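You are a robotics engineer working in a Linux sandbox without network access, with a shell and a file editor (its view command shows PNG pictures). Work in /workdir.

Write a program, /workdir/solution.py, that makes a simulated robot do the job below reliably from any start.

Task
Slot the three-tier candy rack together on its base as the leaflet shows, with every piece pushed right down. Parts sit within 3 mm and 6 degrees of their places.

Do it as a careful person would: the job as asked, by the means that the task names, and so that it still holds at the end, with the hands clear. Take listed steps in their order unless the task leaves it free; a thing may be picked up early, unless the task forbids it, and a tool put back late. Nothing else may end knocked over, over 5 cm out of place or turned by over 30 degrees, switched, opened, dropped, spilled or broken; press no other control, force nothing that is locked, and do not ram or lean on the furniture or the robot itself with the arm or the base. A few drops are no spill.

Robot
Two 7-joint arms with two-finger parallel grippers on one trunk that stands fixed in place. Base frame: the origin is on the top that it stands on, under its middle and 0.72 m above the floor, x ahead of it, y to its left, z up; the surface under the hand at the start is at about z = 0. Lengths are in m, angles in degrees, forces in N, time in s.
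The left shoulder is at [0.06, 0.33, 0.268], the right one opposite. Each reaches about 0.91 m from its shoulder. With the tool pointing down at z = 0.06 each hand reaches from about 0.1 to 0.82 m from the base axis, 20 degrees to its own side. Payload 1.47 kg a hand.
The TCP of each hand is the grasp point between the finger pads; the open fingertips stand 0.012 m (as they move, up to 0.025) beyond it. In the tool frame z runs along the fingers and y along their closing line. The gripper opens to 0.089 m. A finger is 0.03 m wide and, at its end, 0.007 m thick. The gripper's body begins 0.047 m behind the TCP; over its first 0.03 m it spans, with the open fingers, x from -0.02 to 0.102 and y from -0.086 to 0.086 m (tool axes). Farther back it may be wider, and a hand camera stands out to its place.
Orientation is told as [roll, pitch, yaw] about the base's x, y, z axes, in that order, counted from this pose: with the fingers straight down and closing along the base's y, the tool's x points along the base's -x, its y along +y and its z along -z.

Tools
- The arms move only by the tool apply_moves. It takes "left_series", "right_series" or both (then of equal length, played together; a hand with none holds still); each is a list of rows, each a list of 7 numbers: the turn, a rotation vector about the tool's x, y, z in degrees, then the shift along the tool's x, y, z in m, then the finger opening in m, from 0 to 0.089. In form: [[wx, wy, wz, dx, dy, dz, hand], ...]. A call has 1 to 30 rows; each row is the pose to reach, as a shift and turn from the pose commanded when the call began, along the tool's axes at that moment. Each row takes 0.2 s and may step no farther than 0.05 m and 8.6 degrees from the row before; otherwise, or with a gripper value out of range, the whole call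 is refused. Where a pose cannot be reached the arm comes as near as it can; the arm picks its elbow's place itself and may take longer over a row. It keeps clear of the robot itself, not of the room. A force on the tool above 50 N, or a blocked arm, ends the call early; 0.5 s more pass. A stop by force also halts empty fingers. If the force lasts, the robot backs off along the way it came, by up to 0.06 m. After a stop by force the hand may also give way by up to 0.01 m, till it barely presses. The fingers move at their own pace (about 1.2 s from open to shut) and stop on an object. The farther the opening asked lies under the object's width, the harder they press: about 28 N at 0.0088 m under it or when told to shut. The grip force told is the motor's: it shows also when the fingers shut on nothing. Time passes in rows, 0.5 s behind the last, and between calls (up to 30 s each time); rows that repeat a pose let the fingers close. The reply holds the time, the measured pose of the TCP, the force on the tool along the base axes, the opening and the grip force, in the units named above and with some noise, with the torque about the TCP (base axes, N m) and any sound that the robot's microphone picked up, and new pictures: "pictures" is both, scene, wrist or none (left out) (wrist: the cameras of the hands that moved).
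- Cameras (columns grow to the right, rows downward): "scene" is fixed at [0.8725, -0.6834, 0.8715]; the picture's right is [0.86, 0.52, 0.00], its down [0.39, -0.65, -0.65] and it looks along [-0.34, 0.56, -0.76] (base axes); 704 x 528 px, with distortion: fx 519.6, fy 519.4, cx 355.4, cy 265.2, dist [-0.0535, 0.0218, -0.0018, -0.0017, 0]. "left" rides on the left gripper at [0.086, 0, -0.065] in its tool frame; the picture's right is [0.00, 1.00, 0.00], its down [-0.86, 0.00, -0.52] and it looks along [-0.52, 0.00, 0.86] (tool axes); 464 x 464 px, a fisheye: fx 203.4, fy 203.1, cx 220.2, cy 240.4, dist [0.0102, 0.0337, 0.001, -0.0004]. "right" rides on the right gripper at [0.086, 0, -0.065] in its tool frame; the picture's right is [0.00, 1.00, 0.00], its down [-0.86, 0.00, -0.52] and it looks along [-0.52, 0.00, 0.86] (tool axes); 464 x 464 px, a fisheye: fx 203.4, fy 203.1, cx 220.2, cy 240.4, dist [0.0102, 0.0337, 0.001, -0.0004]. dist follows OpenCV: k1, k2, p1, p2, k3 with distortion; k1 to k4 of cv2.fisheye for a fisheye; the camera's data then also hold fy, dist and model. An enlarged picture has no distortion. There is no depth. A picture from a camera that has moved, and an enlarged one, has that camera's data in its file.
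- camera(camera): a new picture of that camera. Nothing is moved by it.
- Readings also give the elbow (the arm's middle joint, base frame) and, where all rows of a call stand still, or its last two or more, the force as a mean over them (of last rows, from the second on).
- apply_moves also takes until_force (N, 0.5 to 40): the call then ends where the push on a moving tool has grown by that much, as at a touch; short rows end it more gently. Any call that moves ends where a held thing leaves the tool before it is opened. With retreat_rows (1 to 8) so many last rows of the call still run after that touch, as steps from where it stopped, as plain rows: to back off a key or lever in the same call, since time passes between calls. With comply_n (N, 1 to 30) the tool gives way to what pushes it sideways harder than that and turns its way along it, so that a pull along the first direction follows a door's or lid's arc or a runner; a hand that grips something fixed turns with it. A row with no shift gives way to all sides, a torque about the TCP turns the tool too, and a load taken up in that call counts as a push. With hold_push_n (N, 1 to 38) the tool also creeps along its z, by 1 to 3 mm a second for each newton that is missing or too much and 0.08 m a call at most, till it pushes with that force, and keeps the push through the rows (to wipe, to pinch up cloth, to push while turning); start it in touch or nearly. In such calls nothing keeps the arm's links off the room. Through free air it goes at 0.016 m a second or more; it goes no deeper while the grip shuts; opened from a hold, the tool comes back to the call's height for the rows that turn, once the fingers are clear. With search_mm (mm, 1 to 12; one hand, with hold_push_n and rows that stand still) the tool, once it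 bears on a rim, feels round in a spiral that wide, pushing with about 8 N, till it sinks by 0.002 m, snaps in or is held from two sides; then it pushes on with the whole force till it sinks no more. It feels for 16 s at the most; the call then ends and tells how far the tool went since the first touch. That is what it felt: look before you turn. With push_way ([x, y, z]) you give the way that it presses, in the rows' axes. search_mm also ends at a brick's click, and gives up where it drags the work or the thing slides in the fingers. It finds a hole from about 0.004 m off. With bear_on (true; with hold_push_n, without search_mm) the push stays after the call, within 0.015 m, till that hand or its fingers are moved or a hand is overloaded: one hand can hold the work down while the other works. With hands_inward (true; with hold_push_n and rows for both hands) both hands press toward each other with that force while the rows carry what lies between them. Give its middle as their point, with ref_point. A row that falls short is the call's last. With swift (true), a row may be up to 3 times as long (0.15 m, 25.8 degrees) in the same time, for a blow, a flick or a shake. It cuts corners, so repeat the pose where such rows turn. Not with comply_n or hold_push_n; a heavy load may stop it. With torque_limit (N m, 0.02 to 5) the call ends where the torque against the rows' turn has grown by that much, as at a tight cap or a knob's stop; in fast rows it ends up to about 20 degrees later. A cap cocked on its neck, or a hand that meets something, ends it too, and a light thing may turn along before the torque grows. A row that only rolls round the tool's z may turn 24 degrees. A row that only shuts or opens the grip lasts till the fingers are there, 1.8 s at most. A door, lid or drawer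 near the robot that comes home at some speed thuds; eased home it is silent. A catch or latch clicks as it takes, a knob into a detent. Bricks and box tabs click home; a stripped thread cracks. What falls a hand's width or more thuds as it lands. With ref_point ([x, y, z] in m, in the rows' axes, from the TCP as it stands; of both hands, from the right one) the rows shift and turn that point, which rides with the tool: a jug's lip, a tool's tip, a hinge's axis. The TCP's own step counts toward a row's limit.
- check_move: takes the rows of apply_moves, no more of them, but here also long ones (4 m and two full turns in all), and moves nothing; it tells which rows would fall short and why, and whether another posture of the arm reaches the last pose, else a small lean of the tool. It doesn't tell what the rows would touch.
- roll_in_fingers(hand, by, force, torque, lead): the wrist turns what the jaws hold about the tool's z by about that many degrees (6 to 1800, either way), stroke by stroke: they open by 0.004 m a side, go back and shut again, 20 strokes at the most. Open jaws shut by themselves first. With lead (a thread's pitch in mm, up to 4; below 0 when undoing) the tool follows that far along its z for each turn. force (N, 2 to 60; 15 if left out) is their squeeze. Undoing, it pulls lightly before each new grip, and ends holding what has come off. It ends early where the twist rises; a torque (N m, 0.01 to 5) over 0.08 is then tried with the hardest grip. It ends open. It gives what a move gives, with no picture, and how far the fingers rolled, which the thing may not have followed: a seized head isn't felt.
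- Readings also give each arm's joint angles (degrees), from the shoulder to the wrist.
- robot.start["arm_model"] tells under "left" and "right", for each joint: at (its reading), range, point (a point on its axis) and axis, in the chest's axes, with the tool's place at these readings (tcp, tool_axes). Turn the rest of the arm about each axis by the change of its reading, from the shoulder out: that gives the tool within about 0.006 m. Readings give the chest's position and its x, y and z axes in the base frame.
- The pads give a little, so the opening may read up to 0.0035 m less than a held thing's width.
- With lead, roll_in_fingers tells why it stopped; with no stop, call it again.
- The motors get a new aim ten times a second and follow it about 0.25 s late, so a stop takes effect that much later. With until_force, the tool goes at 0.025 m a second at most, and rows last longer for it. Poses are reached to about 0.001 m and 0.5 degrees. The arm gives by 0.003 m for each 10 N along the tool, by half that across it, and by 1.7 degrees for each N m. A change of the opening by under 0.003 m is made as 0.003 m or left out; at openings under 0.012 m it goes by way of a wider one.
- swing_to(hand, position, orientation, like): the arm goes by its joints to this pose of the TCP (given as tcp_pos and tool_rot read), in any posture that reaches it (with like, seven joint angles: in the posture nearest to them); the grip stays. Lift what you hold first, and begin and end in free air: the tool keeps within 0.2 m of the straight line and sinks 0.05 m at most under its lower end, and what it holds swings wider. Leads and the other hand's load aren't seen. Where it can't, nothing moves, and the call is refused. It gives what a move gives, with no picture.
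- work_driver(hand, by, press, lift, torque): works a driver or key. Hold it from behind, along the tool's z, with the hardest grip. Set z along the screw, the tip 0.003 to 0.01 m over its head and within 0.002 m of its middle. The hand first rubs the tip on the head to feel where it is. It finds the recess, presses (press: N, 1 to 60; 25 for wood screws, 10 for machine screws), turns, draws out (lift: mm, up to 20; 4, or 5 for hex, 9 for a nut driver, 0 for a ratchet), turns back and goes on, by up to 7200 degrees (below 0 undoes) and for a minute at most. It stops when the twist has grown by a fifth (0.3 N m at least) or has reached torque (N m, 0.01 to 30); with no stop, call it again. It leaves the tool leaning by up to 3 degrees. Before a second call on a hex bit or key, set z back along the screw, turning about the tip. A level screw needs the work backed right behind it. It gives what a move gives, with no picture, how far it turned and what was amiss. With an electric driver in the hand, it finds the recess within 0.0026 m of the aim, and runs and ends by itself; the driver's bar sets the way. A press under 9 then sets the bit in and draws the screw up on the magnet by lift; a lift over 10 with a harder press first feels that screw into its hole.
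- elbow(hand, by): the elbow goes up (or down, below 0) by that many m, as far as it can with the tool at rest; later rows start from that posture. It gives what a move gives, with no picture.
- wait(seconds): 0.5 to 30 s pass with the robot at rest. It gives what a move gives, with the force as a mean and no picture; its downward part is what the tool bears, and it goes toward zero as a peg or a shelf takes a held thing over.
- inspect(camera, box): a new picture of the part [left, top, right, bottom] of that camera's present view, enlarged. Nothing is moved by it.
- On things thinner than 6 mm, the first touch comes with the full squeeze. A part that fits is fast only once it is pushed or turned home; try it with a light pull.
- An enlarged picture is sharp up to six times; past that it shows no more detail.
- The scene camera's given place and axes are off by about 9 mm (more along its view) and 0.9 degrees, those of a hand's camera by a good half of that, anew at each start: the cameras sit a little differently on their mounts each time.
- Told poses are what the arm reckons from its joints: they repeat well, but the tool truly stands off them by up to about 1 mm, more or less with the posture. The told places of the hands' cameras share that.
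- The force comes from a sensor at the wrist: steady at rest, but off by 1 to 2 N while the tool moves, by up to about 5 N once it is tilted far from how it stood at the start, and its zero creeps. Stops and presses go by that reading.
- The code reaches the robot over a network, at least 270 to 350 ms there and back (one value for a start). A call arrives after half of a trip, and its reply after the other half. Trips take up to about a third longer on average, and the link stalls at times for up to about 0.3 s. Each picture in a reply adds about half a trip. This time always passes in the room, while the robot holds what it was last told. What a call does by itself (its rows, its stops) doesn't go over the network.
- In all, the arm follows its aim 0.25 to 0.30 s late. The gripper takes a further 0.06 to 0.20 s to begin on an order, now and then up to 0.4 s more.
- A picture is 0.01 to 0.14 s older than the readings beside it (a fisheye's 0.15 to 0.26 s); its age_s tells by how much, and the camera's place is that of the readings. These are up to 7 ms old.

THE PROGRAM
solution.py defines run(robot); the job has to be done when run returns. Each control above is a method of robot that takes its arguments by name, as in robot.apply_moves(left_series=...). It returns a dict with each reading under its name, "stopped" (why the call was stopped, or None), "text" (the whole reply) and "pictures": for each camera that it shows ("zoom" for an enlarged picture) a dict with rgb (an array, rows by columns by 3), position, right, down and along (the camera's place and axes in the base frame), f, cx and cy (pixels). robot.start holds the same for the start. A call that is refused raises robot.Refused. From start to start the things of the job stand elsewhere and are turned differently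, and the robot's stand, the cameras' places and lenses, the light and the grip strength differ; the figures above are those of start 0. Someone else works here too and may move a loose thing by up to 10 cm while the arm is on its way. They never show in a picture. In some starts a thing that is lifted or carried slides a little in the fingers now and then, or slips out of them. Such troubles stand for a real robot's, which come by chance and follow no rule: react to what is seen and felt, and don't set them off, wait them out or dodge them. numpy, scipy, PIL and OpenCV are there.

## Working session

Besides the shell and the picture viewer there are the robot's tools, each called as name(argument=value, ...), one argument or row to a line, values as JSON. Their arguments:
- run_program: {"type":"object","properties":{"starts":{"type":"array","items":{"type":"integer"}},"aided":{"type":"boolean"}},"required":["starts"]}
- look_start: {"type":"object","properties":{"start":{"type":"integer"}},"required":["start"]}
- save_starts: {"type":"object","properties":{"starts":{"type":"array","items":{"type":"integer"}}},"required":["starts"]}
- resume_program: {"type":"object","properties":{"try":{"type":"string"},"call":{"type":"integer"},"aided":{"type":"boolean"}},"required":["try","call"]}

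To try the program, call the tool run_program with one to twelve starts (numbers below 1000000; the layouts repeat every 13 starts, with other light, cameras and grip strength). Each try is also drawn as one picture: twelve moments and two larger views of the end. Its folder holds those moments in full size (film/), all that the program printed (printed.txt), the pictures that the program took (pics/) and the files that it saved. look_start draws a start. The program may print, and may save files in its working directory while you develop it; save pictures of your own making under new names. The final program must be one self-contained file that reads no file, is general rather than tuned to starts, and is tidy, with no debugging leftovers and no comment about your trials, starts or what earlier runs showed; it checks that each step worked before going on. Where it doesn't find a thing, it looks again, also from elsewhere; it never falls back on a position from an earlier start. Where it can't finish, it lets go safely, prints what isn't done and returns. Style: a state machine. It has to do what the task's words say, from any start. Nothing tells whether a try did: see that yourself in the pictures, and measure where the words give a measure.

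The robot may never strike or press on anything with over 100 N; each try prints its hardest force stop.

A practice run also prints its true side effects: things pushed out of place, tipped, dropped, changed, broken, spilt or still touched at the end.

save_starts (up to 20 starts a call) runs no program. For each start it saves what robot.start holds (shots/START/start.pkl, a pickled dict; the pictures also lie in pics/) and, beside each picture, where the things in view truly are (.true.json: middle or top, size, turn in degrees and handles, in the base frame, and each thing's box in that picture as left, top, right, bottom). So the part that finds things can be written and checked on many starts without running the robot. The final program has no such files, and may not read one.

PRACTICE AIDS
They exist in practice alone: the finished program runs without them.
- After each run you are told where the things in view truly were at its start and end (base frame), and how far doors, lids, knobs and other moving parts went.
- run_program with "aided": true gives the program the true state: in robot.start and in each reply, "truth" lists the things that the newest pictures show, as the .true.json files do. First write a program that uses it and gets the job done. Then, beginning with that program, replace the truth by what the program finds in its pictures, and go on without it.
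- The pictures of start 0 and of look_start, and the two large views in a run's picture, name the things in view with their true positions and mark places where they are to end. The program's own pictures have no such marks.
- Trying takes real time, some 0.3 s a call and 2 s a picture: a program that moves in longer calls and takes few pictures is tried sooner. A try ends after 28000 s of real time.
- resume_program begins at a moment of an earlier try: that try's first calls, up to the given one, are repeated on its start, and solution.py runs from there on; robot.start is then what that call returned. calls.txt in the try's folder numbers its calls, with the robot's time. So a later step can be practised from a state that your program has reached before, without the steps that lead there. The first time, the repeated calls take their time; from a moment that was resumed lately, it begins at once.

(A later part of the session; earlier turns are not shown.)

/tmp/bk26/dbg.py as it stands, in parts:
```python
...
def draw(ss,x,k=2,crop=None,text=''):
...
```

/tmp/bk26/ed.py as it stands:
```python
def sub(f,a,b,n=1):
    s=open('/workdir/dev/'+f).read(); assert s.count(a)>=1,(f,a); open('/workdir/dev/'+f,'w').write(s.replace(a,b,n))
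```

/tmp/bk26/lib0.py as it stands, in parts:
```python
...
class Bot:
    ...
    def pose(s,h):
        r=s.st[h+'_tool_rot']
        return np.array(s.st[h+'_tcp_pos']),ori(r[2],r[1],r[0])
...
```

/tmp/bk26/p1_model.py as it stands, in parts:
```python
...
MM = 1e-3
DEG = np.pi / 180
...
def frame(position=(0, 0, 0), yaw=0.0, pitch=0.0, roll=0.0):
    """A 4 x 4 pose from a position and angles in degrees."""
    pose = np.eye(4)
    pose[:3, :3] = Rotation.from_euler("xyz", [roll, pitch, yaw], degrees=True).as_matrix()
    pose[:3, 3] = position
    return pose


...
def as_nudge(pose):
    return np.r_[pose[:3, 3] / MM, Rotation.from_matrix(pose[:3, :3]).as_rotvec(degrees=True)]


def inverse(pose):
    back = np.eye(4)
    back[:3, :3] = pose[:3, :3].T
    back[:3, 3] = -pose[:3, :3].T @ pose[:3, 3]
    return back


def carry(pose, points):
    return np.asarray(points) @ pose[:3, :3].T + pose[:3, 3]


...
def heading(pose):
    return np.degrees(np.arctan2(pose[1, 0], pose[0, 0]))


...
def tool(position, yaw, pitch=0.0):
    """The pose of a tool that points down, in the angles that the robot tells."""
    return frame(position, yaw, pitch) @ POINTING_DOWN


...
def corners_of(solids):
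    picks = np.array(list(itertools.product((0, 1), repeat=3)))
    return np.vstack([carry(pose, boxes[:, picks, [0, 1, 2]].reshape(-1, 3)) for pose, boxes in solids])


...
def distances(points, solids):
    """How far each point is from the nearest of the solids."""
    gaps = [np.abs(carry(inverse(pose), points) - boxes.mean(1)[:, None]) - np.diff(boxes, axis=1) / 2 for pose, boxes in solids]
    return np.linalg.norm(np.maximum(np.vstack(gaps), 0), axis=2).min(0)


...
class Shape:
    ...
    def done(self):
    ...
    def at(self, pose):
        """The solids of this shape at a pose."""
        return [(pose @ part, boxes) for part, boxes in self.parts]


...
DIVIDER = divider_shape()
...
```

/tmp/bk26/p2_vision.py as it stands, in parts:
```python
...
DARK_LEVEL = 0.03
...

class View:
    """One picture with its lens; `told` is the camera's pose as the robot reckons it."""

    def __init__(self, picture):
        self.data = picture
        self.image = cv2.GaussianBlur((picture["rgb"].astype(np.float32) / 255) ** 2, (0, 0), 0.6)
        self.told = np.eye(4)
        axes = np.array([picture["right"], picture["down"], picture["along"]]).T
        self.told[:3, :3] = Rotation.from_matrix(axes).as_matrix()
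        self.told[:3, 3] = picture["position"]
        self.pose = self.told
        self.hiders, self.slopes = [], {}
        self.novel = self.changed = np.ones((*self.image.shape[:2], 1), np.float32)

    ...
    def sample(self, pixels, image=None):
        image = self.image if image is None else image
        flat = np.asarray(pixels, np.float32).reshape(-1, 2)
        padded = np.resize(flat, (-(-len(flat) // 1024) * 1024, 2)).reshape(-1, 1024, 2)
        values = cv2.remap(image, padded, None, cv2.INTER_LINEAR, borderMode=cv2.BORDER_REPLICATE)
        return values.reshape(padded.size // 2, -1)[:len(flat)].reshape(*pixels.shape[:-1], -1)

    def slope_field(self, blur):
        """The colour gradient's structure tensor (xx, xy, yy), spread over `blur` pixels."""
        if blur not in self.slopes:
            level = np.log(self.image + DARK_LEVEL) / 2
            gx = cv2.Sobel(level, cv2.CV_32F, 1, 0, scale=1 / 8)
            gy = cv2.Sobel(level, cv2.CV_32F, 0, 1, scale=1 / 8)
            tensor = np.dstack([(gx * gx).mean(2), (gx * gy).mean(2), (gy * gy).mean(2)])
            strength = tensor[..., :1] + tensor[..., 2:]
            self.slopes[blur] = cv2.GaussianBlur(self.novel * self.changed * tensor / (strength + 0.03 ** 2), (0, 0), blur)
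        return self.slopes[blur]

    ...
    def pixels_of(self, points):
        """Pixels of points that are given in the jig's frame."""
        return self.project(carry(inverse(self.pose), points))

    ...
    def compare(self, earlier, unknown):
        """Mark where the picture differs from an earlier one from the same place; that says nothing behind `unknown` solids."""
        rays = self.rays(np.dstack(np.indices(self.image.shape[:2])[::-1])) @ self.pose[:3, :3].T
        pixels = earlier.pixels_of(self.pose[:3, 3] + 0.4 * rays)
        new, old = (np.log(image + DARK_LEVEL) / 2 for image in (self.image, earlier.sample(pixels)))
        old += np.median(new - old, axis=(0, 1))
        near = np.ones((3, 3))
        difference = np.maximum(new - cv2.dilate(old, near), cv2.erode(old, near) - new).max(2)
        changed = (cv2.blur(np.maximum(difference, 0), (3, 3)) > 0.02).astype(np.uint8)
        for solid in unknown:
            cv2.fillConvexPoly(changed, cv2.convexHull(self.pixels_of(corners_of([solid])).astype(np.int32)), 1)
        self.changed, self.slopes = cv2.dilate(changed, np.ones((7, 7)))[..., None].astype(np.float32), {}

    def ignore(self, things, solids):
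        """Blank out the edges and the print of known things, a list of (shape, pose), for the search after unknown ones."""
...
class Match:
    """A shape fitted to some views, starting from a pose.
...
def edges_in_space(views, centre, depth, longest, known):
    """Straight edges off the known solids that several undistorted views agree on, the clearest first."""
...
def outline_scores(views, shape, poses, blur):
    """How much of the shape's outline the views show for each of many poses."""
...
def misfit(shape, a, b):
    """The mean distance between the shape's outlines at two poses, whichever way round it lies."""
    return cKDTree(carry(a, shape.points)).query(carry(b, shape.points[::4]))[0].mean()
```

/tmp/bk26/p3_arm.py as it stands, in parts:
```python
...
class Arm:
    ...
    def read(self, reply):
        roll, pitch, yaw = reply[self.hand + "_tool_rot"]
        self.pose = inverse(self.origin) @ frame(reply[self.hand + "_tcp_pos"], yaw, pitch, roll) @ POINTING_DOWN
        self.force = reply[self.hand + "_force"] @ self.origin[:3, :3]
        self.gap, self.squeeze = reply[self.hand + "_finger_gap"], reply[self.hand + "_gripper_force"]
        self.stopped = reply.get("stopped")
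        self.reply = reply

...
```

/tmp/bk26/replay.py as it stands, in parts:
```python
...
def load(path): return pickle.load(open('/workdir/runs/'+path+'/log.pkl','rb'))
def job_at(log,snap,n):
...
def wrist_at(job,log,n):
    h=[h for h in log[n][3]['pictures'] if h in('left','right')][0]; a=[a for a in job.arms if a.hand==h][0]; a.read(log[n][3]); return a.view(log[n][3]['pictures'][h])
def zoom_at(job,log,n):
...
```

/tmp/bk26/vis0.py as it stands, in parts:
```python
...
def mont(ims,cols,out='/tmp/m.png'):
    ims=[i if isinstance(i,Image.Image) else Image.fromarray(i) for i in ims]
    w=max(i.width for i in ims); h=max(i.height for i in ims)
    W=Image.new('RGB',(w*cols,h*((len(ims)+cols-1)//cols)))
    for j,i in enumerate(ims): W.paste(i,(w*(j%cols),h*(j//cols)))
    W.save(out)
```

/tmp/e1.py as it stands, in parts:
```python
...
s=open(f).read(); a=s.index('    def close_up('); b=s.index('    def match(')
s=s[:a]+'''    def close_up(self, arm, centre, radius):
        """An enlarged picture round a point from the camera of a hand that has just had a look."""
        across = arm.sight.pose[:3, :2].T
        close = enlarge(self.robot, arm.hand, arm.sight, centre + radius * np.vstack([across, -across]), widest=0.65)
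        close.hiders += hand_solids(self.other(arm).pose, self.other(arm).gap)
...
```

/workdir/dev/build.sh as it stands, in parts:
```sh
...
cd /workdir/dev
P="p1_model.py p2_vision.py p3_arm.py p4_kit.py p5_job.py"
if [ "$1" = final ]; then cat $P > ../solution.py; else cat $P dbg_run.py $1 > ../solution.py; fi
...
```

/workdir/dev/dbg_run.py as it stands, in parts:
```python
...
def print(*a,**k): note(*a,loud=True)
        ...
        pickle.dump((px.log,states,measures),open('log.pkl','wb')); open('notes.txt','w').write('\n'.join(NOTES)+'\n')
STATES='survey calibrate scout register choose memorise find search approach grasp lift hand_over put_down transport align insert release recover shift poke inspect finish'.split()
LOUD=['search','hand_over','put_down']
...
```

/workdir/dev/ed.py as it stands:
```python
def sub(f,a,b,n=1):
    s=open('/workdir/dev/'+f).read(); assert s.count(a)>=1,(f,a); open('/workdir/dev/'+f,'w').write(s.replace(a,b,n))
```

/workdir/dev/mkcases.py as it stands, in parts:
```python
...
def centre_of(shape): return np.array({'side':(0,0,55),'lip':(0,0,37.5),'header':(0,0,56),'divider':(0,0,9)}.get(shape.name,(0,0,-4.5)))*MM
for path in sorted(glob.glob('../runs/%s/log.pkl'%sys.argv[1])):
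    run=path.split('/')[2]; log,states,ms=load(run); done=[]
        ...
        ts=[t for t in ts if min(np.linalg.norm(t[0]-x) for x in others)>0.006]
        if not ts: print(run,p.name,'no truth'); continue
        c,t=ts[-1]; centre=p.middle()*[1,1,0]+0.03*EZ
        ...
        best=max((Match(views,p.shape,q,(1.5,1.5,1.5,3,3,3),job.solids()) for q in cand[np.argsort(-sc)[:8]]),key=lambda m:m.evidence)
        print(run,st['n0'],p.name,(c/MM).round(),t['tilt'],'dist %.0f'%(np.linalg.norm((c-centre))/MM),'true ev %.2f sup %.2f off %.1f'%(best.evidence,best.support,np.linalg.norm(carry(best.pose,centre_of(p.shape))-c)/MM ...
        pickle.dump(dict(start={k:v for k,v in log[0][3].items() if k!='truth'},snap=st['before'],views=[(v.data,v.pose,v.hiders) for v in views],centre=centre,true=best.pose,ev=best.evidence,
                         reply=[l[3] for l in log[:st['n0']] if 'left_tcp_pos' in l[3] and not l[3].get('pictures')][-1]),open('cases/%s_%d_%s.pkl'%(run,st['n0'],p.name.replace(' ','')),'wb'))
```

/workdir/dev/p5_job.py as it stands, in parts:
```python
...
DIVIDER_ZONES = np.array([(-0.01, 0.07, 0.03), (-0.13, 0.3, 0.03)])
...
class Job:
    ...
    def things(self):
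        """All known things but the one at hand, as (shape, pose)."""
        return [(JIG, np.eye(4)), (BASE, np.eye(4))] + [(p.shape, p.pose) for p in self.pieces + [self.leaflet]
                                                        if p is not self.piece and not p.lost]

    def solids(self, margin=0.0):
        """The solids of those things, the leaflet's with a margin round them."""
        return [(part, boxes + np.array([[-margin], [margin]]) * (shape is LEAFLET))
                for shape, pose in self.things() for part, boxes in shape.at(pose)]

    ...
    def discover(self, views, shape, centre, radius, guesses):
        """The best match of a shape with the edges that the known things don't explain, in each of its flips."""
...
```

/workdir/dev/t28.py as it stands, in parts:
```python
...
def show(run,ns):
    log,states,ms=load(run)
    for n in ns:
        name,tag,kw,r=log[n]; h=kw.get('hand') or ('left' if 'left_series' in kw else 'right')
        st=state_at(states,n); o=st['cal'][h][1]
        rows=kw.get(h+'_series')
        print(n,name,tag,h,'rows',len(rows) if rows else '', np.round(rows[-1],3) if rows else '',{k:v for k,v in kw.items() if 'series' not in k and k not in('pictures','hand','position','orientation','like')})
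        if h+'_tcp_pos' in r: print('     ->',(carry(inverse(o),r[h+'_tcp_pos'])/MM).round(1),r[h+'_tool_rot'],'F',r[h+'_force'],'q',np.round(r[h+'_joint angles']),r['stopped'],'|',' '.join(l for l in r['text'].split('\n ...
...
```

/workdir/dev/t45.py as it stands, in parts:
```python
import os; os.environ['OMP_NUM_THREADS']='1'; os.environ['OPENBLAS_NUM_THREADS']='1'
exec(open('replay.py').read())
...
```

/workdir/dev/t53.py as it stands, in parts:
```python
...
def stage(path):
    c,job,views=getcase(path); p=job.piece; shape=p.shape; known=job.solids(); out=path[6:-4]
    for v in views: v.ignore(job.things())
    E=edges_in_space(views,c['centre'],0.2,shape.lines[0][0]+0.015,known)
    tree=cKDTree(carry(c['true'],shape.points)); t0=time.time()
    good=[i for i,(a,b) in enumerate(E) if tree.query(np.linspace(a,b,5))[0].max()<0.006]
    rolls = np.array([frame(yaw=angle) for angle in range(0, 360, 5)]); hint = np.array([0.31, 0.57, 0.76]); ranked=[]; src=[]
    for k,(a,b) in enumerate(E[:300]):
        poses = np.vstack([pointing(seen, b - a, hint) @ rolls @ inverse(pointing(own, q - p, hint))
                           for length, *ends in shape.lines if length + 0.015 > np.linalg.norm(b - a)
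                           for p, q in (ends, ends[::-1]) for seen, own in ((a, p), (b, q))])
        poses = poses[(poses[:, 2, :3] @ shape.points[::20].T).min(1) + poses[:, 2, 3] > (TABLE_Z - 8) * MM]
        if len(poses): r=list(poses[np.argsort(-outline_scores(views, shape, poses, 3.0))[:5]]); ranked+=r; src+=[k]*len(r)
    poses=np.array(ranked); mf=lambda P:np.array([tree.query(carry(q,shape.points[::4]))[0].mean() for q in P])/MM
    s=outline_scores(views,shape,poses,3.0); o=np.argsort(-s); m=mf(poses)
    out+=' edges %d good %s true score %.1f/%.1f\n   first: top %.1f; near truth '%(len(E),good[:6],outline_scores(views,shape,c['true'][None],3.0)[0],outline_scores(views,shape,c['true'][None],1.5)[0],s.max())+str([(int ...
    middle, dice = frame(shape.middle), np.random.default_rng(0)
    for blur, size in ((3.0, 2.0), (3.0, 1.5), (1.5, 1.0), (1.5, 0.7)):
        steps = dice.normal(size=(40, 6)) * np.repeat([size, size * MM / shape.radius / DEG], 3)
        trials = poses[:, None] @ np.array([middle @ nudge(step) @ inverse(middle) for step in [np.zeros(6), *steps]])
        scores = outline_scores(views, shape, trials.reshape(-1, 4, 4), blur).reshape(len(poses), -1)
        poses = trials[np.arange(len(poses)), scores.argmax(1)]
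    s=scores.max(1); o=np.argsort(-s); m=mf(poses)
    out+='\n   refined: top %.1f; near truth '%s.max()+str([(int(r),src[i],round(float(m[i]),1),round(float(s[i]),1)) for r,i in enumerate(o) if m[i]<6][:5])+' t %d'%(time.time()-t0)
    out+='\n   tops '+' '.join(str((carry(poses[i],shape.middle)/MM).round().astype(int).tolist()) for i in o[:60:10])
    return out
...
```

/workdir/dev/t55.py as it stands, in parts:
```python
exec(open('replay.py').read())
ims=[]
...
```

```bash
cd /workdir/dev; mkdir -p dcases; cat > mkd.py <<'E'
# divider searches with the memory views -> dcases/*.pkl (one per search: groups of views, true pose)
exec(open('replay.py').read())
C9=np.array([0,0,9])*MM
def groups(job,log,st):
    """zoom views of a state, split where the hand starts on a new centre (5 per group)"""
    ns=[n for n in range(st['n0'],st['n1']) if log[n][0]=='inspect' and log[n][2]['camera']!='scene']
    return [(n,zoom_at(job,log,n)) for n in ns]
def aim(v,z=0.03):
    d=v.pose[:3,2]; return v.pose[:3,3]+d*(z-v.pose[2,3])/d[2]
pack=lambda v:(v.data,v.pose,v.hiders)
for path in sorted(glob.glob('../runs/%s/log.pkl'%sys.argv[1])):
    run=path.split('/')[2]; log,states,ms=load(run); memory=[]; done=[]
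    for st in states:
        if st['name']=='memorise': memory=[v for n,v in groups(job_at(log,st['before'],st['n0']-1),log,st)]
        if st['name']!='search': continue
        job=job_at(log,st['before'],st['n0']-1); p=job.piece; o=job.arms[0].origin
        if p.shape is not DIVIDER: continue
        g=groups(job,log,st); gs=[]
        for n,v in g:
            if gs and np.linalg.norm(aim(v)-aim(gs[-1][-1][1]))<0.06: gs[-1].append((n,v))
            else: gs.append([(n,v)])
        ts=[t for n in range(st['n0']-2,st['n1']) for t in log[n][3].get('truth',[]) if 'divider' in t['name']]
        others=[carry(q.pose,C9) for q in job.pieces if q is not p]
        ts=[(carry(inverse(o),t['centre']),t) for t in ts]
        ts=[t for t in ts if min(np.linalg.norm(t[0]-x) for x in others)>0.008]
        if not ts: print(run,p.name,'no truth'); continue
        c,t=ts[-1]
        if any(k==st['piece'] and np.linalg.norm(c-c0)<0.003 for k,c0 in done): continue
        done.append((st['piece'],c))
        views=[v for n,v in min(gs,key=lambda g:np.linalg.norm(aim(g[0][1])-c))]
        for v in views: v.ignore(job.things(),job.solids())
        cand=[frame(c,t['yaw']-heading(o)+y,pi,ro)@frame(-C9) for y in (0,180) for pi in range(-90,91,3) for ro in range(-180,180,3) if abs(np.degrees(np.arccos(np.clip(np.cos(pi*DEG)*np.cos(ro*DEG),-1,1)))-t['tilt'])<2.5]
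        cand=np.array(cand); sc=outline_scores(views,p.shape,cand,1.5)
        best=max((Match(views,p.shape,q,(1.5,1.5,1.5,3,3,3),job.solids()) for q in cand[np.argsort(-sc)[:12]]),key=lambda m:m.evidence)
        print(run,st['n0'],p.name,(c/MM).round(),'tilt',t['tilt'],'rot',Rotation.from_matrix(best.pose[:3,:3]).as_euler('xyz',degrees=True).round(),'groups',[len(g) for g in gs],'true ev %.2f sup %.2f off %.1f'%(best.evidence,best.support,np.linalg.norm(carry(best.pose,C9)-c)/MM),flush=True)
        pickle.dump(dict(start={k:v for k,v in log[0][3].items() if k!='truth'},snap=st['before'],groups=[[pack(v) for n,v in g] for g in gs[:3]],memory=[pack(v) for v in memory],true=best.pose,ev=best.evidence,
                         reply=[l[3] for l in log[:st['n0']] if 'left_tcp_pos' in l[3] and not l[3].get('pictures')][-1]),open('dcases/%s_%d_%s.pkl'%(run,st['n0'],p.name.replace(' ','')),'wb'))
E
python mkd.py '027*'
cat > t56.py <<'E'
exec(open('replay.py').read())
def unpack(t):
    v=View(t[0]); v.pose,v.hiders=t[1],t[2]; return v
def aim(v,z=0.03):
    d=v.pose[:3,2]; return v.pose[:3,3]+d*(z-v.pose[2,3])/d[2]
def getd(path):
    c=pickle.load(open(path,'rb')); log=[('start','',{},c['start']),('x','',{},c['reply'])]
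    job=job_at(log,c['snap'],1); job.memory=[unpack(t) for t in c['memory']]
    return c,job,[[unpack(t) for t in g] for g in c['groups']]
if __name__=='__main__':
    ims=[]
    for path in sorted(p for pat in sys.argv[1:] for p in glob.glob('dcases/%s.pkl'%pat)):
        c,job,gs=getd(path); mid=carry(c['true'],DIVIDER.middle); views=min(gs,key=lambda g:np.linalg.norm(aim(g[0])-mid))
        for v in views:
            ds=[np.abs(as_nudge(inverse(e.pose)@v.pose)).max() for e in job.memory]; e=job.memory[np.argmin(ds)]
            if min(ds)<4: v.compare(e,[s for pose in job.piece.kind.stock for s in DIVIDER.at(pose)])
            im=v.data['rgb']*(0.45+0.55*v.changed); q=v.pixels_of(mid)
            im=Image.fromarray(im.astype(np.uint8)); d=ImageDraw.Draw(im); d.ellipse([*(q-35),*(q+35)],outline='red'); d.text((3,3),path[7:-4]+' d %.1f f %d'%(min(ds),v.data['f']),fill='yellow'); ims.append(im.resize((380,380)))
        ims+=[Image.new('RGB',(380,380))]*(-len(ims)%5)
    mont(ims,5)
E
python t56.py '027_start12[0145]*'
```

```text
027_start120 304 divider 1 [ -8.   5. 110.] tilt 90 rot [-118.  -90.  118.] groups [1, 1, 3, 1, 1, 1, 1] true ev 0.12 sup 0.78 off 1.4
027_start121 446 divider 3 [-58. 108. 134.] tilt 90 rot [ 76. -79.  88.] groups [1, 1, 3, 1, 1, 1, 1] true ev 0.01 sup 0.46 off 0.3
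027_start122 413 divider 4 [ 1. 34. 93.] tilt 0 rot [ -1.  -0. 179.] groups [1, 1, 3] true ev 0.06 sup 0.93 off 1.3
027_start123 315 divider 1 [ 64. -33.  76.] tilt 19 rot [   1.   20. -180.] groups [2, 3] true ev 0.11 sup 0.87 off 2.1
027_start123 427 divider 2 [-69. 187.   2.] tilt 0 rot [  -1.    1. -179.] groups [2, 3] true ev 0.50 sup 0.88 off 1.7
027_start123 514 divider 4 [ 0. 34. 99.] tilt 14 rot [  4. -15.   0.] groups [2, 3, 1, 1, 1, 2, 1, 1, 3] true ev 0.16 sup 0.83 off 1.2
027_start123 608 divider 5 [-217.  271.  -25.] tilt 90 rot [  91.   -4. -164.] groups [2, 3, 1, 1, 1, 2] true ev 0.39 sup 0.92 off 2.9
027_start123 672 divider 5 [-191.  181.  -25.] tilt 90 rot [-90.  -2.  17.] groups [1, 1, 1, 2] true ev 0.34 sup 0.91 off 2.8
027_start124 315 divider 1 [ 64. -32.  76.] tilt 18 rot [ -0. -19.   7.] groups [2, 3, 1, 1, 1, 2] true ev 0.17 sup 0.79 off 1.2
027_start125 343 divider 1 [ 62. -32.  77.] tilt 19 rot [-3. 21. -0.] groups [2, 3, 1, 1, 3, 1, 1, 3, 1, 1, 1, 1, 2, 3, 1, 1, 2] true ev -0.02 sup 0.61 off 1.1
027_start126 378 divider 1 [ 63. -34.  69.] tilt 0 rot [-1. -0.  0.] groups [2, 3] true ev 0.15 sup 0.80 off 1.8
027_start126 413 divider 2 [63. 32. 77.] tilt 19 rot [  2. -17. 179.] groups [2, 3, 1, 1, 1, 2] true ev -0.02 sup 0.65 off 0.8
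```

```bash
cd /workdir/dev; python - <<'E'
exec(open('ed.py').read())
sub('mkd.py',"    return [(n,zoom_at(job,log,n)) for n in ns]","""    out=[]
    for n in ns:
        v=zoom_at(job,log,n); a=[a for a in job.arms if a.hand==log[n][2]['camera']][0]; v.data=dict(v.data,look=(a.sight.pose[:3,3],(a.sight.tool@frame(pitch=-8))[:3,2])); out.append((n,v))
    return out""")
sub('mkd.py',"    d=v.pose[:3,2]; return v.pose[:3,3]+d*(z-v.pose[2,3])/d[2]","    e,d=v.data['look']; return e+d*(z-e[2])/d[2]")
sub('t56.py',"    d=v.pose[:3,2]; return v.pose[:3,3]+d*(z-v.pose[2,3])/d[2]","    e,d=v.data['look']; return e+d*(z-e[2])/d[2]")
E
rm dcases/*; python mkd.py '027*'; python t56.py '027_start12[0145]*'
```

```text
027_start120 304 divider 1 [ -8.   5. 110.] tilt 90 rot [166.  89. -13.] groups [5, 4] true ev 0.82 sup 0.82 off 1.6
027_start121 446 divider 3 [-58. 108. 134.] tilt 90 rot [-155.   90.   26.] groups [5, 4] true ev 0.52 sup 0.89 off 2.0
027_start122 413 divider 4 [ 1. 34. 93.] tilt 0 rot [  0.  -1. 180.] groups [5] true ev 0.63 sup 0.84 off 1.1
027_start123 315 divider 1 [ 64. -33.  76.] tilt 19 rot [ -0.  19. 179.] groups [5] true ev 0.62 sup 0.85 off 1.8
027_start123 427 divider 2 [-69. 187.   2.] tilt 0 rot [  -1.    0. -179.] groups [5] true ev 0.82 sup 0.84 off 3.9
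027_start123 514 divider 4 [ 0. 34. 99.] tilt 14 rot [ -0.  14. 180.] groups [5, 5, 5] true ev 0.79 sup 0.87 off 1.8
027_start123 608 divider 5 [-217.  271.  -25.] tilt 90 rot [  88.   -1. -164.] groups [5, 5] true ev 1.07 sup 0.82 off 2.5
027_start123 672 divider 5 [-191.  181.  -25.] tilt 90 rot [-90.   1.  16.] groups [5] true ev 1.23 sup 0.85 off 2.7
027_start124 315 divider 1 [ 64. -32.  76.] tilt 18 rot [   1.   19. -174.] groups [5, 5] true ev 0.01 sup 0.65 off 0.7
027_start125 343 divider 1 [ 62. -32.  77.] tilt 19 rot [   5.   17. -177.] groups [5, 5, 5, 4, 5, 4] true ev 0.59 sup 0.79 off 0.3
027_start126 378 divider 1 [ 63. -34.  69.] tilt 0 rot [-1.  0.  0.] groups [5] true ev 0.52 sup 0.79 off 1.6
027_start126 413 divider 2 [63. 32. 77.] tilt 19 rot [  0.  19. 179.] groups [5, 1, 1, 1, 2] true ev 0.65 sup 0.90 off 1.9
```

View /tmp/m.png

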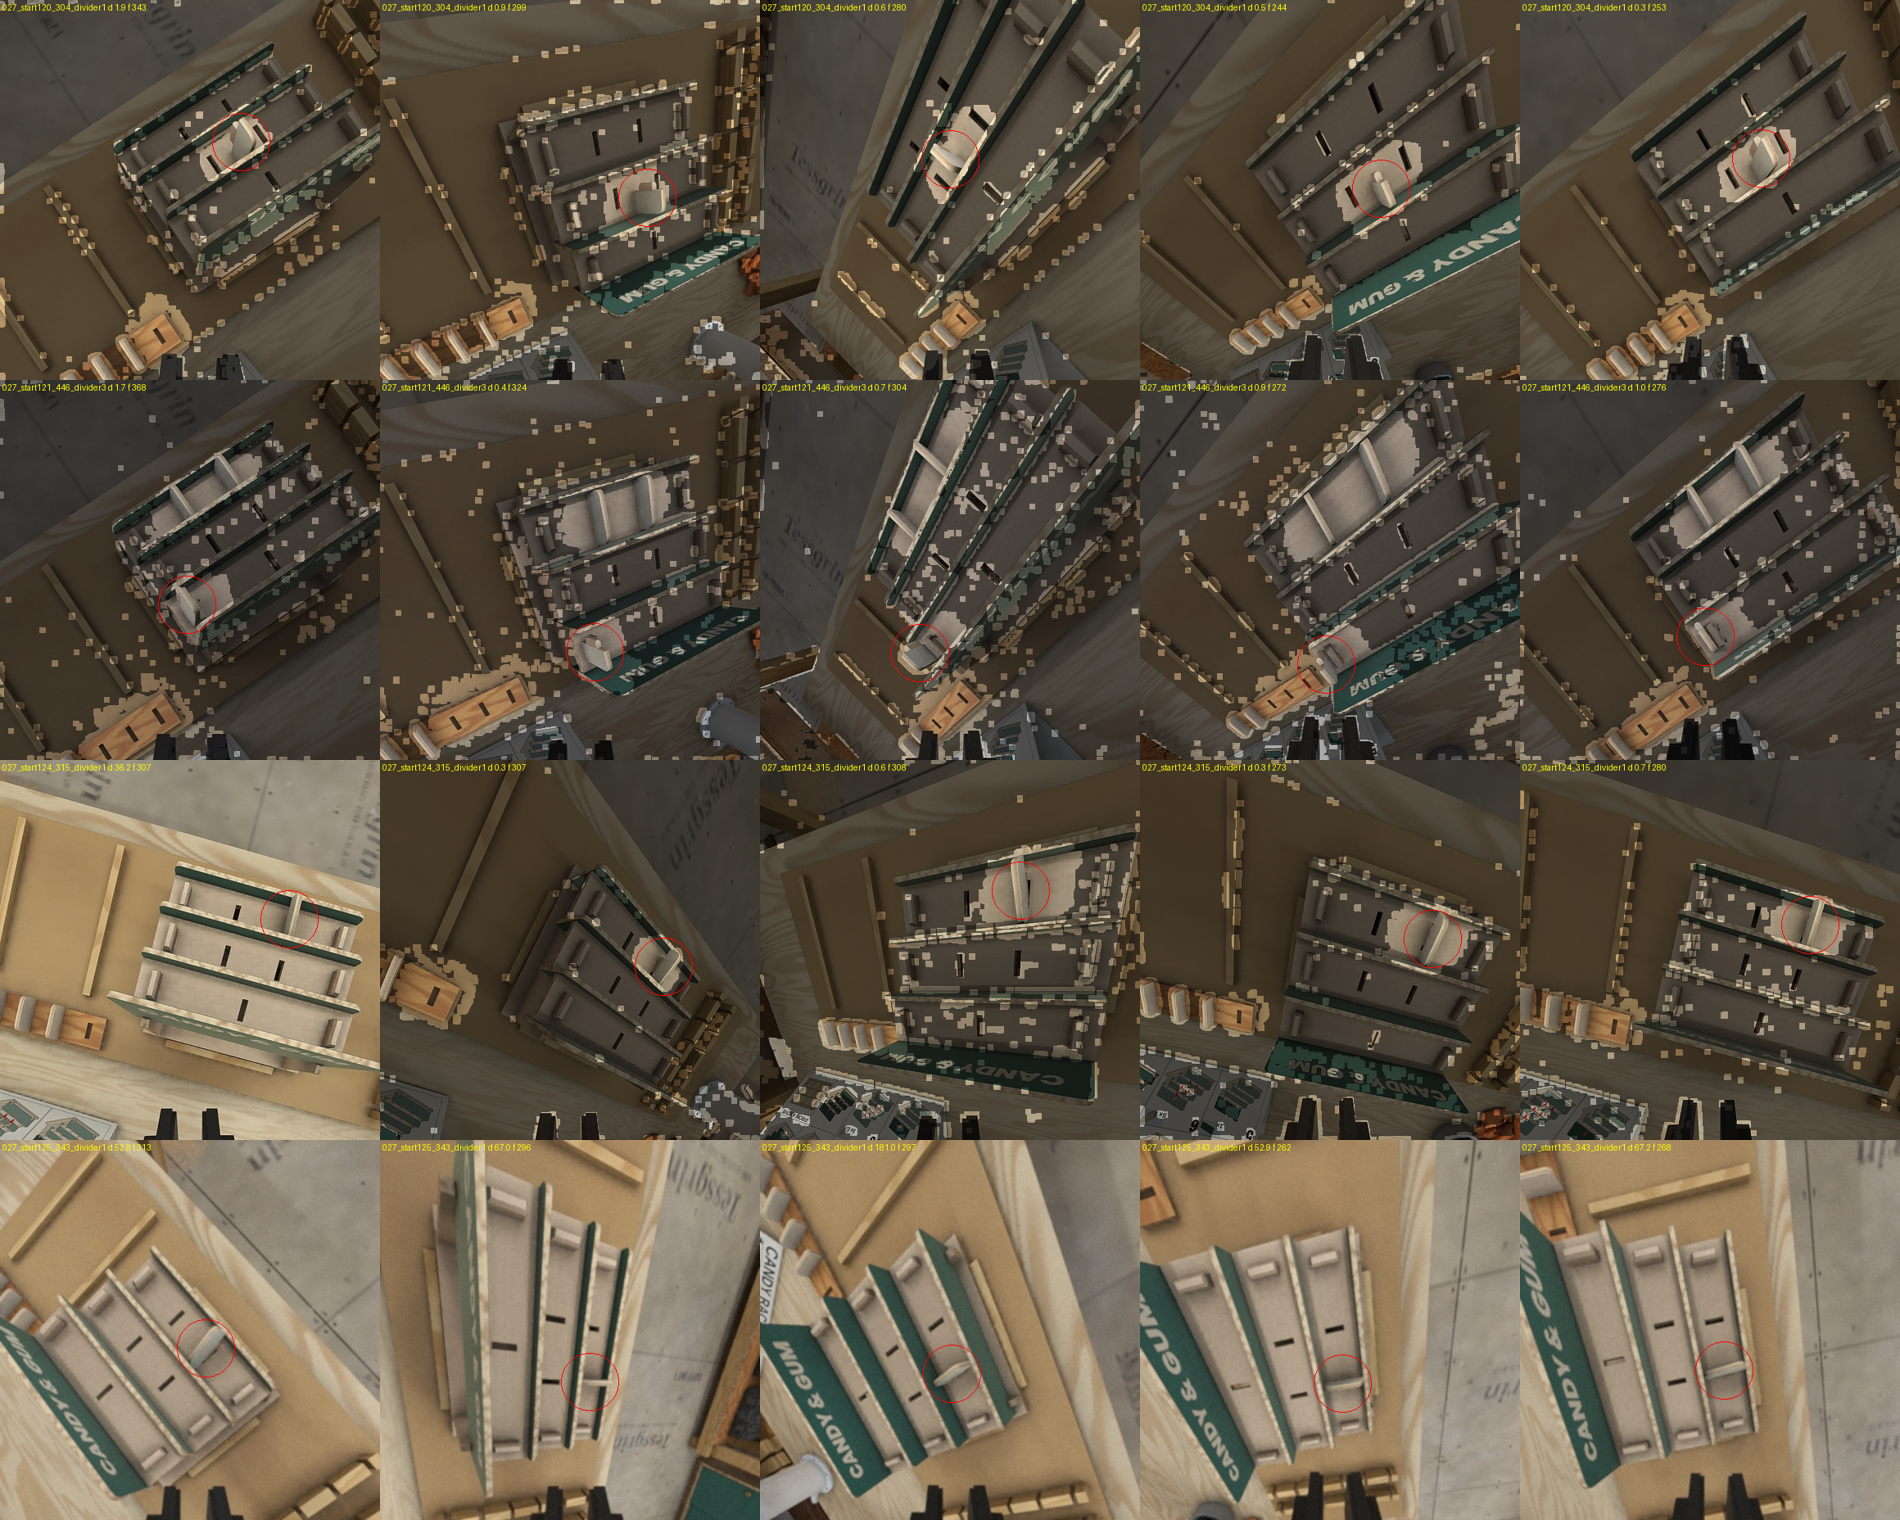

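```bash
cd /workdir/dev; cat > t57.py <<'E'
import os; os.environ['OMP_NUM_THREADS']='1'; os.environ['OPENBLAS_NUM_THREADS']='1'
__name__,nm='x',__name__
exec(open('t56.py').read())
cv2.setNumThreads(1)
def far(shape,a,b): return cKDTree(carry(a,shape.points)).query(carry(b,shape.points))[0].max()/MM
def one(path):
    c,job,gs=getd(path); p=job.piece; out=[]
    for views in gs[:2]:
        centre=min([*DIVIDER_ZONES,np.array([0.05,0,0.03])],key=lambda z:np.linalg.norm(z-aim(views[0])))
        if len(views)<3: continue
        t0=time.time(); all_=[]; M0=Match.__init__
        def minit(s,*a,**k): M0(s,*a,**k); all_.append(s)
        Match.__init__=minit
        ms=job.discover(views,p.shape,centre,0.2,p.kind.stock+[p.goal]); Match.__init__=M0; t=time.time()-t0
        m=max(ms,key=lambda m:m.evidence) if ms else None
        true=Match(views,DIVIDER,c['true'],(1,1,1,1,1,1),job.solids())
        es=edges_in_space(views,centre,0.2,0.067,job.solids())
        near=[i for i,(a,b) in enumerate(es) if distances(np.array([a,b]),DIVIDER.at(c['true'])).max()<4*MM]
        false=max([x.evidence for x in all_ if far(DIVIDER,x.pose,c['true'])>16],default=-9)
        d=far(DIVIDER,m.pose,c['true']) if m else 0
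        out.append('%s %-28s zone y%.2f true ev %.2f seen %.2f | found %s | false %.2f | edges %d near %s t %.0f'%('NONE' if not m else 'ok  ' if d<3.5 else 'BAD ',os.path.basename(path)[:-4],centre[1],true.evidence,true.seen,'ev %.2f err %.1f'%(m.evidence,d) if m else '-',false,len(es),near[:6],t))
    return '\n'.join(out)
__name__=nm
if __name__=='__main__':
    import multiprocessing as mp
    paths=sorted(p for pat in sys.argv[1:] for p in glob.glob('dcases/%s.pkl'%pat))
    for path in paths: print(one(path),flush=True)
E
python t57.py '027_start12[0-2]*' '027_start12[45]*' > /tmp/a.txt & python t57.py '027_start12[36]*' > /tmp/b.txt; wait; cat /tmp/a.txt /tmp/b.txt
```

```text
NONE 027_start120_304_divider1    zone y0.07 true ev 1.05 seen 0.59 | found - | false 0.03 | edges 481 near [29, 33, 34, 35, 45, 51] t 16
BAD  027_start120_304_divider1    zone y0.30 true ev 0.00 seen 0.00 | found ev 0.37 err 284.9 | false 0.37 | edges 485 near [] t 10
NONE 027_start121_446_divider3    zone y0.07 true ev 1.30 seen 0.57 | found - | false 0.11 | edges 453 near [52, 58, 63, 64, 77, 81] t 15
BAD  027_start121_446_divider3    zone y0.30 true ev 0.13 seen 0.29 | found ev 0.44 err 228.5 | false 0.44 | edges 432 near [] t 13
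ok   027_start122_413_divider4    zone y0.07 true ev 0.74 seen 0.47 | found ev 0.89 err 1.4 | false 0.00 | edges 497 near [0, 1, 3, 5, 7, 8] t 17
NONE 027_start124_315_divider1    zone y0.07 true ev -0.10 seen 0.56 | found - | false 0.01 | edges 560 near [0, 1, 2, 3, 4, 6] t 14
BAD  027_start124_315_divider1    zone y0.30 true ev 0.23 seen 0.30 | found ev 0.18 err 307.4 | false 0.18 | edges 509 near [] t 17
NONE 027_start125_343_divider1    zone y0.07 true ev 0.79 seen 0.56 | found - | false 0.02 | edges 534 near [1, 4, 8, 9, 13, 14] t 16
NONE 027_start125_343_divider1    zone y0.30 true ev 0.14 seen 0.29 | found - | false 0.04 | edges 581 near [] t 15
ok   027_start123_315_divider1    zone y0.07 true ev 1.01 seen 0.56 | found ev 1.02 err 0.3 | false 0.00 | edges 539 near [0, 1, 2, 3, 4, 5] t 18
BAD  027_start123_427_divider2    zone y0.07 true ev 0.89 seen 0.55 | found ev 1.03 err 6.7 | false 0.00 | edges 534 near [23, 26, 33] t 14
NONE 027_start123_514_divider4    zone y0.07 true ev 0.98 seen 0.56 | found - | false 0.01 | edges 536 near [0, 2, 3, 4, 8, 13] t 17
NONE 027_start123_514_divider4    zone y0.30 true ev 0.17 seen 0.32 | found - | false 0.13 | edges 538 near [] t 15
NONE 027_start123_608_divider5    zone y0.07 true ev 0.91 seen 0.58 | found - | false 0.20 | edges 488 near [] t 16
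ok   027_start123_608_divider5    zone y0.30 true ev 1.02 seen 0.58 | found ev 1.00 err 2.0 | false 0.19 | edges 493 near [14, 16, 17, 18, 20, 21] t 15
ok   027_start123_672_divider5    zone y0.30 true ev 1.14 seen 0.54 | found ev 0.98 err 2.9 | false 0.24 | edges 519 near [5, 6, 8, 11, 13, 15] t 13
ok   027_start126_378_divider1    zone y0.07 true ev 0.84 seen 0.47 | found ev 0.83 err 0.9 | false 0.11 | edges 407 near [1, 2, 3, 4, 5, 6] t 19
NONE 027_start126_413_divider2    zone y0.07 true ev 1.21 seen 0.55 | found - | false 0.00 | edges 427 near [3, 5, 8, 10, 11, 13] t 14
```

```bash
cd /workdir/dev; python - <<'E'
exec(open('ed.py').read())
sub('p2_vision.py','''class View:
    """One picture''','''def edge_tensor(image):
    """The colour gradient's structure tensor (xx, xy, yy), much the same for faint and for strong edges."""
    level = np.log(image + DARK_LEVEL) / 2
    gx, gy = (cv2.Sobel(level, cv2.CV_32F, *order, scale=1 / 8) for order in ((1, 0), (0, 1)))
    tensor = np.dstack([(gx * gx).mean(2), (gx * gy).mean(2), (gy * gy).mean(2)])
    return tensor / (tensor[..., :1] + tensor[..., 2:] + 0.03 ** 2)


class View:
    """One picture''')
sub('p2_vision.py','''        """The colour gradient's structure tensor (xx, xy, yy), spread over `blur` pixels."""
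        if blur not in self.slopes:
            level = np.log(self.image + DARK_LEVEL) / 2
            gx = cv2.Sobel(level, cv2.CV_32F, 1, 0, scale=1 / 8)
            gy = cv2.Sobel(level, cv2.CV_32F, 0, 1, scale=1 / 8)
            tensor = np.dstack([(gx * gx).mean(2), (gx * gy).mean(2), (gy * gy).mean(2)])
            strength = tensor[..., :1] + tensor[..., 2:]
            self.slopes[blur] = cv2.GaussianBlur(self.novel * self.changed * tensor / (strength + 0.03 ** 2), (0, 0), blur)
''','''        """The tensor of the edges that are not accounted for, spread over `blur` pixels."""
        if blur not in self.slopes:
            tensor = edge_tensor(self.image) - self.earlier
            self.slopes[blur] = cv2.GaussianBlur(self.novel * self.changed * tensor, (0, 0), blur)
''')
sub('p2_vision.py',"        self.hiders, self.slopes = [], {}\n","        self.hiders, self.slopes, self.earlier = [], {}, 0\n")
sub('p2_vision.py','''        pixels = earlier.pixels_of(self.pose[:3, 3] + 0.4 * rays)
        new, old = (np.log(image + DARK_LEVEL) / 2 for image in (self.image, earlier.sample(pixels)))
''','''        before = earlier.sample(earlier.pixels_of(self.pose[:3, 3] + 0.4 * rays))
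        new, old = (np.log(image + DARK_LEVEL) / 2 for image in (self.image, before))
''')
sub('p2_vision.py','''        for solid in unknown:
            cv2.fillConvexPoly(changed, cv2.convexHull(self.pixels_of(corners_of([solid])).astype(np.int32)), 1)
''','''        self.earlier = edge_tensor(before)
        for solid in unknown:
            outline = cv2.convexHull(self.pixels_of(corners_of([solid])).astype(np.int32))
            cv2.fillConvexPoly(changed, outline, 1)
            cv2.fillConvexPoly(self.earlier, outline, (0, 0, 0))
''')
E
python t57.py '027_start12[0-2]*' '027_start12[45]*' > /tmp/a.txt & python t57.py '027_start12[36]*' > /tmp/b.txt; wait; cat /tmp/a.txt /tmp/b.txt
```

```text
ok   027_start120_304_divider1    zone y0.07 true ev 1.05 seen 0.59 | found ev 1.05 err 0.0 | false 0.00 | edges 404 near [0, 1, 2, 3, 4, 5] t 21
BAD  027_start120_304_divider1    zone y0.30 true ev 0.00 seen 0.00 | found ev 0.36 err 261.9 | false 0.36 | edges 282 near [] t 13
BAD  027_start121_446_divider3    zone y0.07 true ev 1.30 seen 0.57 | found ev 0.18 err 230.1 | false 0.18 | edges 532 near [35, 73, 78, 93, 95, 99] t 18
NONE 027_start121_446_divider3    zone y0.30 true ev 0.13 seen 0.29 | found - | false 0.00 | edges 437 near [] t 14
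ok   027_start122_413_divider4    zone y0.07 true ev 0.74 seen 0.47 | found ev 0.88 err 1.4 | false 0.00 | edges 547 near [0, 1, 2, 4, 5, 6] t 19
NONE 027_start124_315_divider1    zone y0.07 true ev -0.10 seen 0.56 | found - | false 0.05 | edges 485 near [0, 1, 3, 4, 5, 7] t 18
NONE 027_start124_315_divider1    zone y0.30 true ev 0.23 seen 0.30 | found - | false 0.03 | edges 520 near [] t 21
NONE 027_start125_343_divider1    zone y0.07 true ev 0.79 seen 0.56 | found - | false 0.10 | edges 445 near [1, 2, 4, 5, 6, 7] t 18
NONE 027_start125_343_divider1    zone y0.30 true ev 0.14 seen 0.29 | found - | false 0.02 | edges 436 near [] t 18
ok   027_start123_315_divider1    zone y0.07 true ev 1.01 seen 0.56 | found ev 1.04 err 0.3 | false 0.03 | edges 571 near [0, 1, 2, 3, 4, 5] t 22
BAD  027_start123_427_divider2    zone y0.07 true ev 0.89 seen 0.55 | found ev 0.48 err 8.9 | false 0.05 | edges 587 near [11, 12, 14, 87, 100, 227] t 19
ok   027_start123_514_divider4    zone y0.07 true ev 0.98 seen 0.56 | found ev 1.02 err 0.2 | false 0.00 | edges 589 near [0, 1, 2, 3, 4, 5] t 19
NONE 027_start123_514_divider4    zone y0.30 true ev 0.17 seen 0.32 | found - | false 0.03 | edges 573 near [] t 20
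NONE 027_start123_608_divider5    zone y0.07 true ev 0.91 seen 0.58 | found - | false -0.05 | edges 587 near [] t 19
ok   027_start123_608_divider5    zone y0.30 true ev 1.02 seen 0.58 | found ev 1.02 err 2.2 | false -0.27 | edges 483 near [0, 1, 2, 3, 4, 5] t 18
ok   027_start123_672_divider5    zone y0.30 true ev 1.14 seen 0.54 | found ev 1.01 err 2.9 | false -0.22 | edges 518 near [0, 4, 5, 6, 7, 8] t 19
ok   027_start126_378_divider1    zone y0.07 true ev 0.84 seen 0.47 | found ev 0.83 err 0.9 | false 0.00 | edges 363 near [0, 3, 4, 5, 6, 7] t 17
ok   027_start126_413_divider2    zone y0.07 true ev 1.21 seen 0.55 | found ev 1.24 err 0.3 | false 0.00 | edges 443 near [0, 3, 4, 6, 9, 10] t 18
```

```bash
cd /workdir/dev; cat > t58.py <<'E'
exec(open('t56.py').read().replace("__name__=='__main__'","0"))
ims=[]
for pat in sys.argv[1:]:
    path=glob.glob('dcases/*%s*'%pat)[0]; c,job,gs=getd(path); views=gs[0]; centre=DIVIDER_ZONES[0]
    got=[]; L=likely_poses
    def likely_poses(*a,**k): got.extend(L(*a,**k)); return list(got)
    job.discover(views,DIVIDER,centre,0.2,[]); likely_poses=L
    true=Match(views,DIVIDER,c['true'],(1,1,1,1,1,1),job.solids())
    print(pat,'true score',[outline_scores(views,DIVIDER,np.array([true.pose,c['true']]),b).round(1) for b in (3.0,1.5)])
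    sc=outline_scores(views,DIVIDER,np.array(got),1.5)
    for q,s in list(zip(got,sc))[:6]: print('   %.1f'%s,as_nudge(inverse(true.pose@frame(DIVIDER.middle))@q@frame(DIVIDER.middle)).round(),'misfit %.1f'%(misfit(DIVIDER,q,true.pose)/MM))
    for v,s in zip(views,true.sightings):
        q=v.pixels_of(carry(true.pose,DIVIDER.middle)); crop=[int(x) for x in (*(q-45),*(q+45))]
        ims.append(draw([s],true.change,4,crop,pat))
mont(ims,5)
E
python t58.py 121_446 124_315 125_343 123_427
```

```text
121_446 true score [array([35.9, 35.9], dtype=float32), array([59. , 59.1], dtype=float32)]
   74.9 [ 141. -171.   65.   10.  -10.  -81.] misfit 207.1
   74.5 [ 132. -139.   87.   44.   84.   90.] misfit 183.2
   73.3 [ 137. -169.   63.   -5.    7.  -79.] misfit 201.3
   72.6 [ 139. -143.   89.   48.   85.   88.] misfit 190.7
   72.5 [ 144. -137.   89.   48. -107. -103.] misfit 198.9
   70.3 [ 139. -133.   88.  -73.  -87.   77.] misfit 183.3
124_315 true score [array([48.8, 48.8], dtype=float32), array([60.5, 60.6], dtype=float32)]
   79.9 [  0.   7.  -5.  17. -66.  -8.] misfit 8.3
   78.5 [ -0.   5.   2. -85. -23. 150.] misfit 7.4
   78.3 [ 0.  6. -8. 15. 24. 14.] misfit 8.1
   78.2 [  1.   6.  -2.  18. -54.  -6.] misfit 7.5
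   78.2 [-1.  5. -3. 16. 27. 13.] misfit 6.1
   76.6 [   1.    4.    5. -161.    1.  -34.] misfit 4.7
125_343 true score [array([58.8, 58.9], dtype=float32), array([71.6, 71.6], dtype=float32)]
   100.9 [  -1.   -1.   10. -168.   -2.  -39.] misfit 5.0
   98.0 [  -2.    0.    4. -173.    7.  -29.] misfit 3.2
   96.4 [  -5.   -0.    8. -169.   -1.  -34.] misfit 4.6
   95.8 [ -0.   0.   7.   2. 151.   9.] misfit 4.3
   94.5 [ -0.   1.   1.   3. 158.   9.] misfit 3.7
   93.1 [ -5.   5. -15.  19. -98.  -7.] misfit 10.8
123_427 true score [array([43.5, 43.6], dtype=float32), array([56.2, 56.4], dtype=float32)]
   81.0 [ -2.   1.  16. 146.  14.  66.] misfit 8.2
   78.8 [  3.  -2.   9. -17. -54.   9.] misfit 6.6
   78.8 [  2.   3.  23. 147.  10.  64.] misfit 10.1
   74.2 [  2.   4.  26. 146.   3.  59.] misfit 11.1
   73.1 [   1.    1.   18.   63.  -28. -156.] misfit 9.0
   72.3 [ -4.   3.  28. -17.  53.  -5.] misfit 11.9
```

```bash
cd /workdir/dev; ls dcases; grep -n "def edge_tensor\|def measure_sag" p*.py
```

```text
027_start120_304_divider1.pkl
027_start121_446_divider3.pkl
027_start122_413_divider4.pkl
027_start123_315_divider1.pkl
027_start123_427_divider2.pkl
027_start123_514_divider4.pkl
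027_start123_608_divider5.pkl
027_start123_672_divider5.pkl
027_start124_315_divider1.pkl
027_start125_343_divider1.pkl
027_start126_378_divider1.pkl
027_start126_413_divider2.pkl
p2_vision.py:9:def edge_tensor(image):
p5_job.py:387:    def measure_sag(self, view):
```

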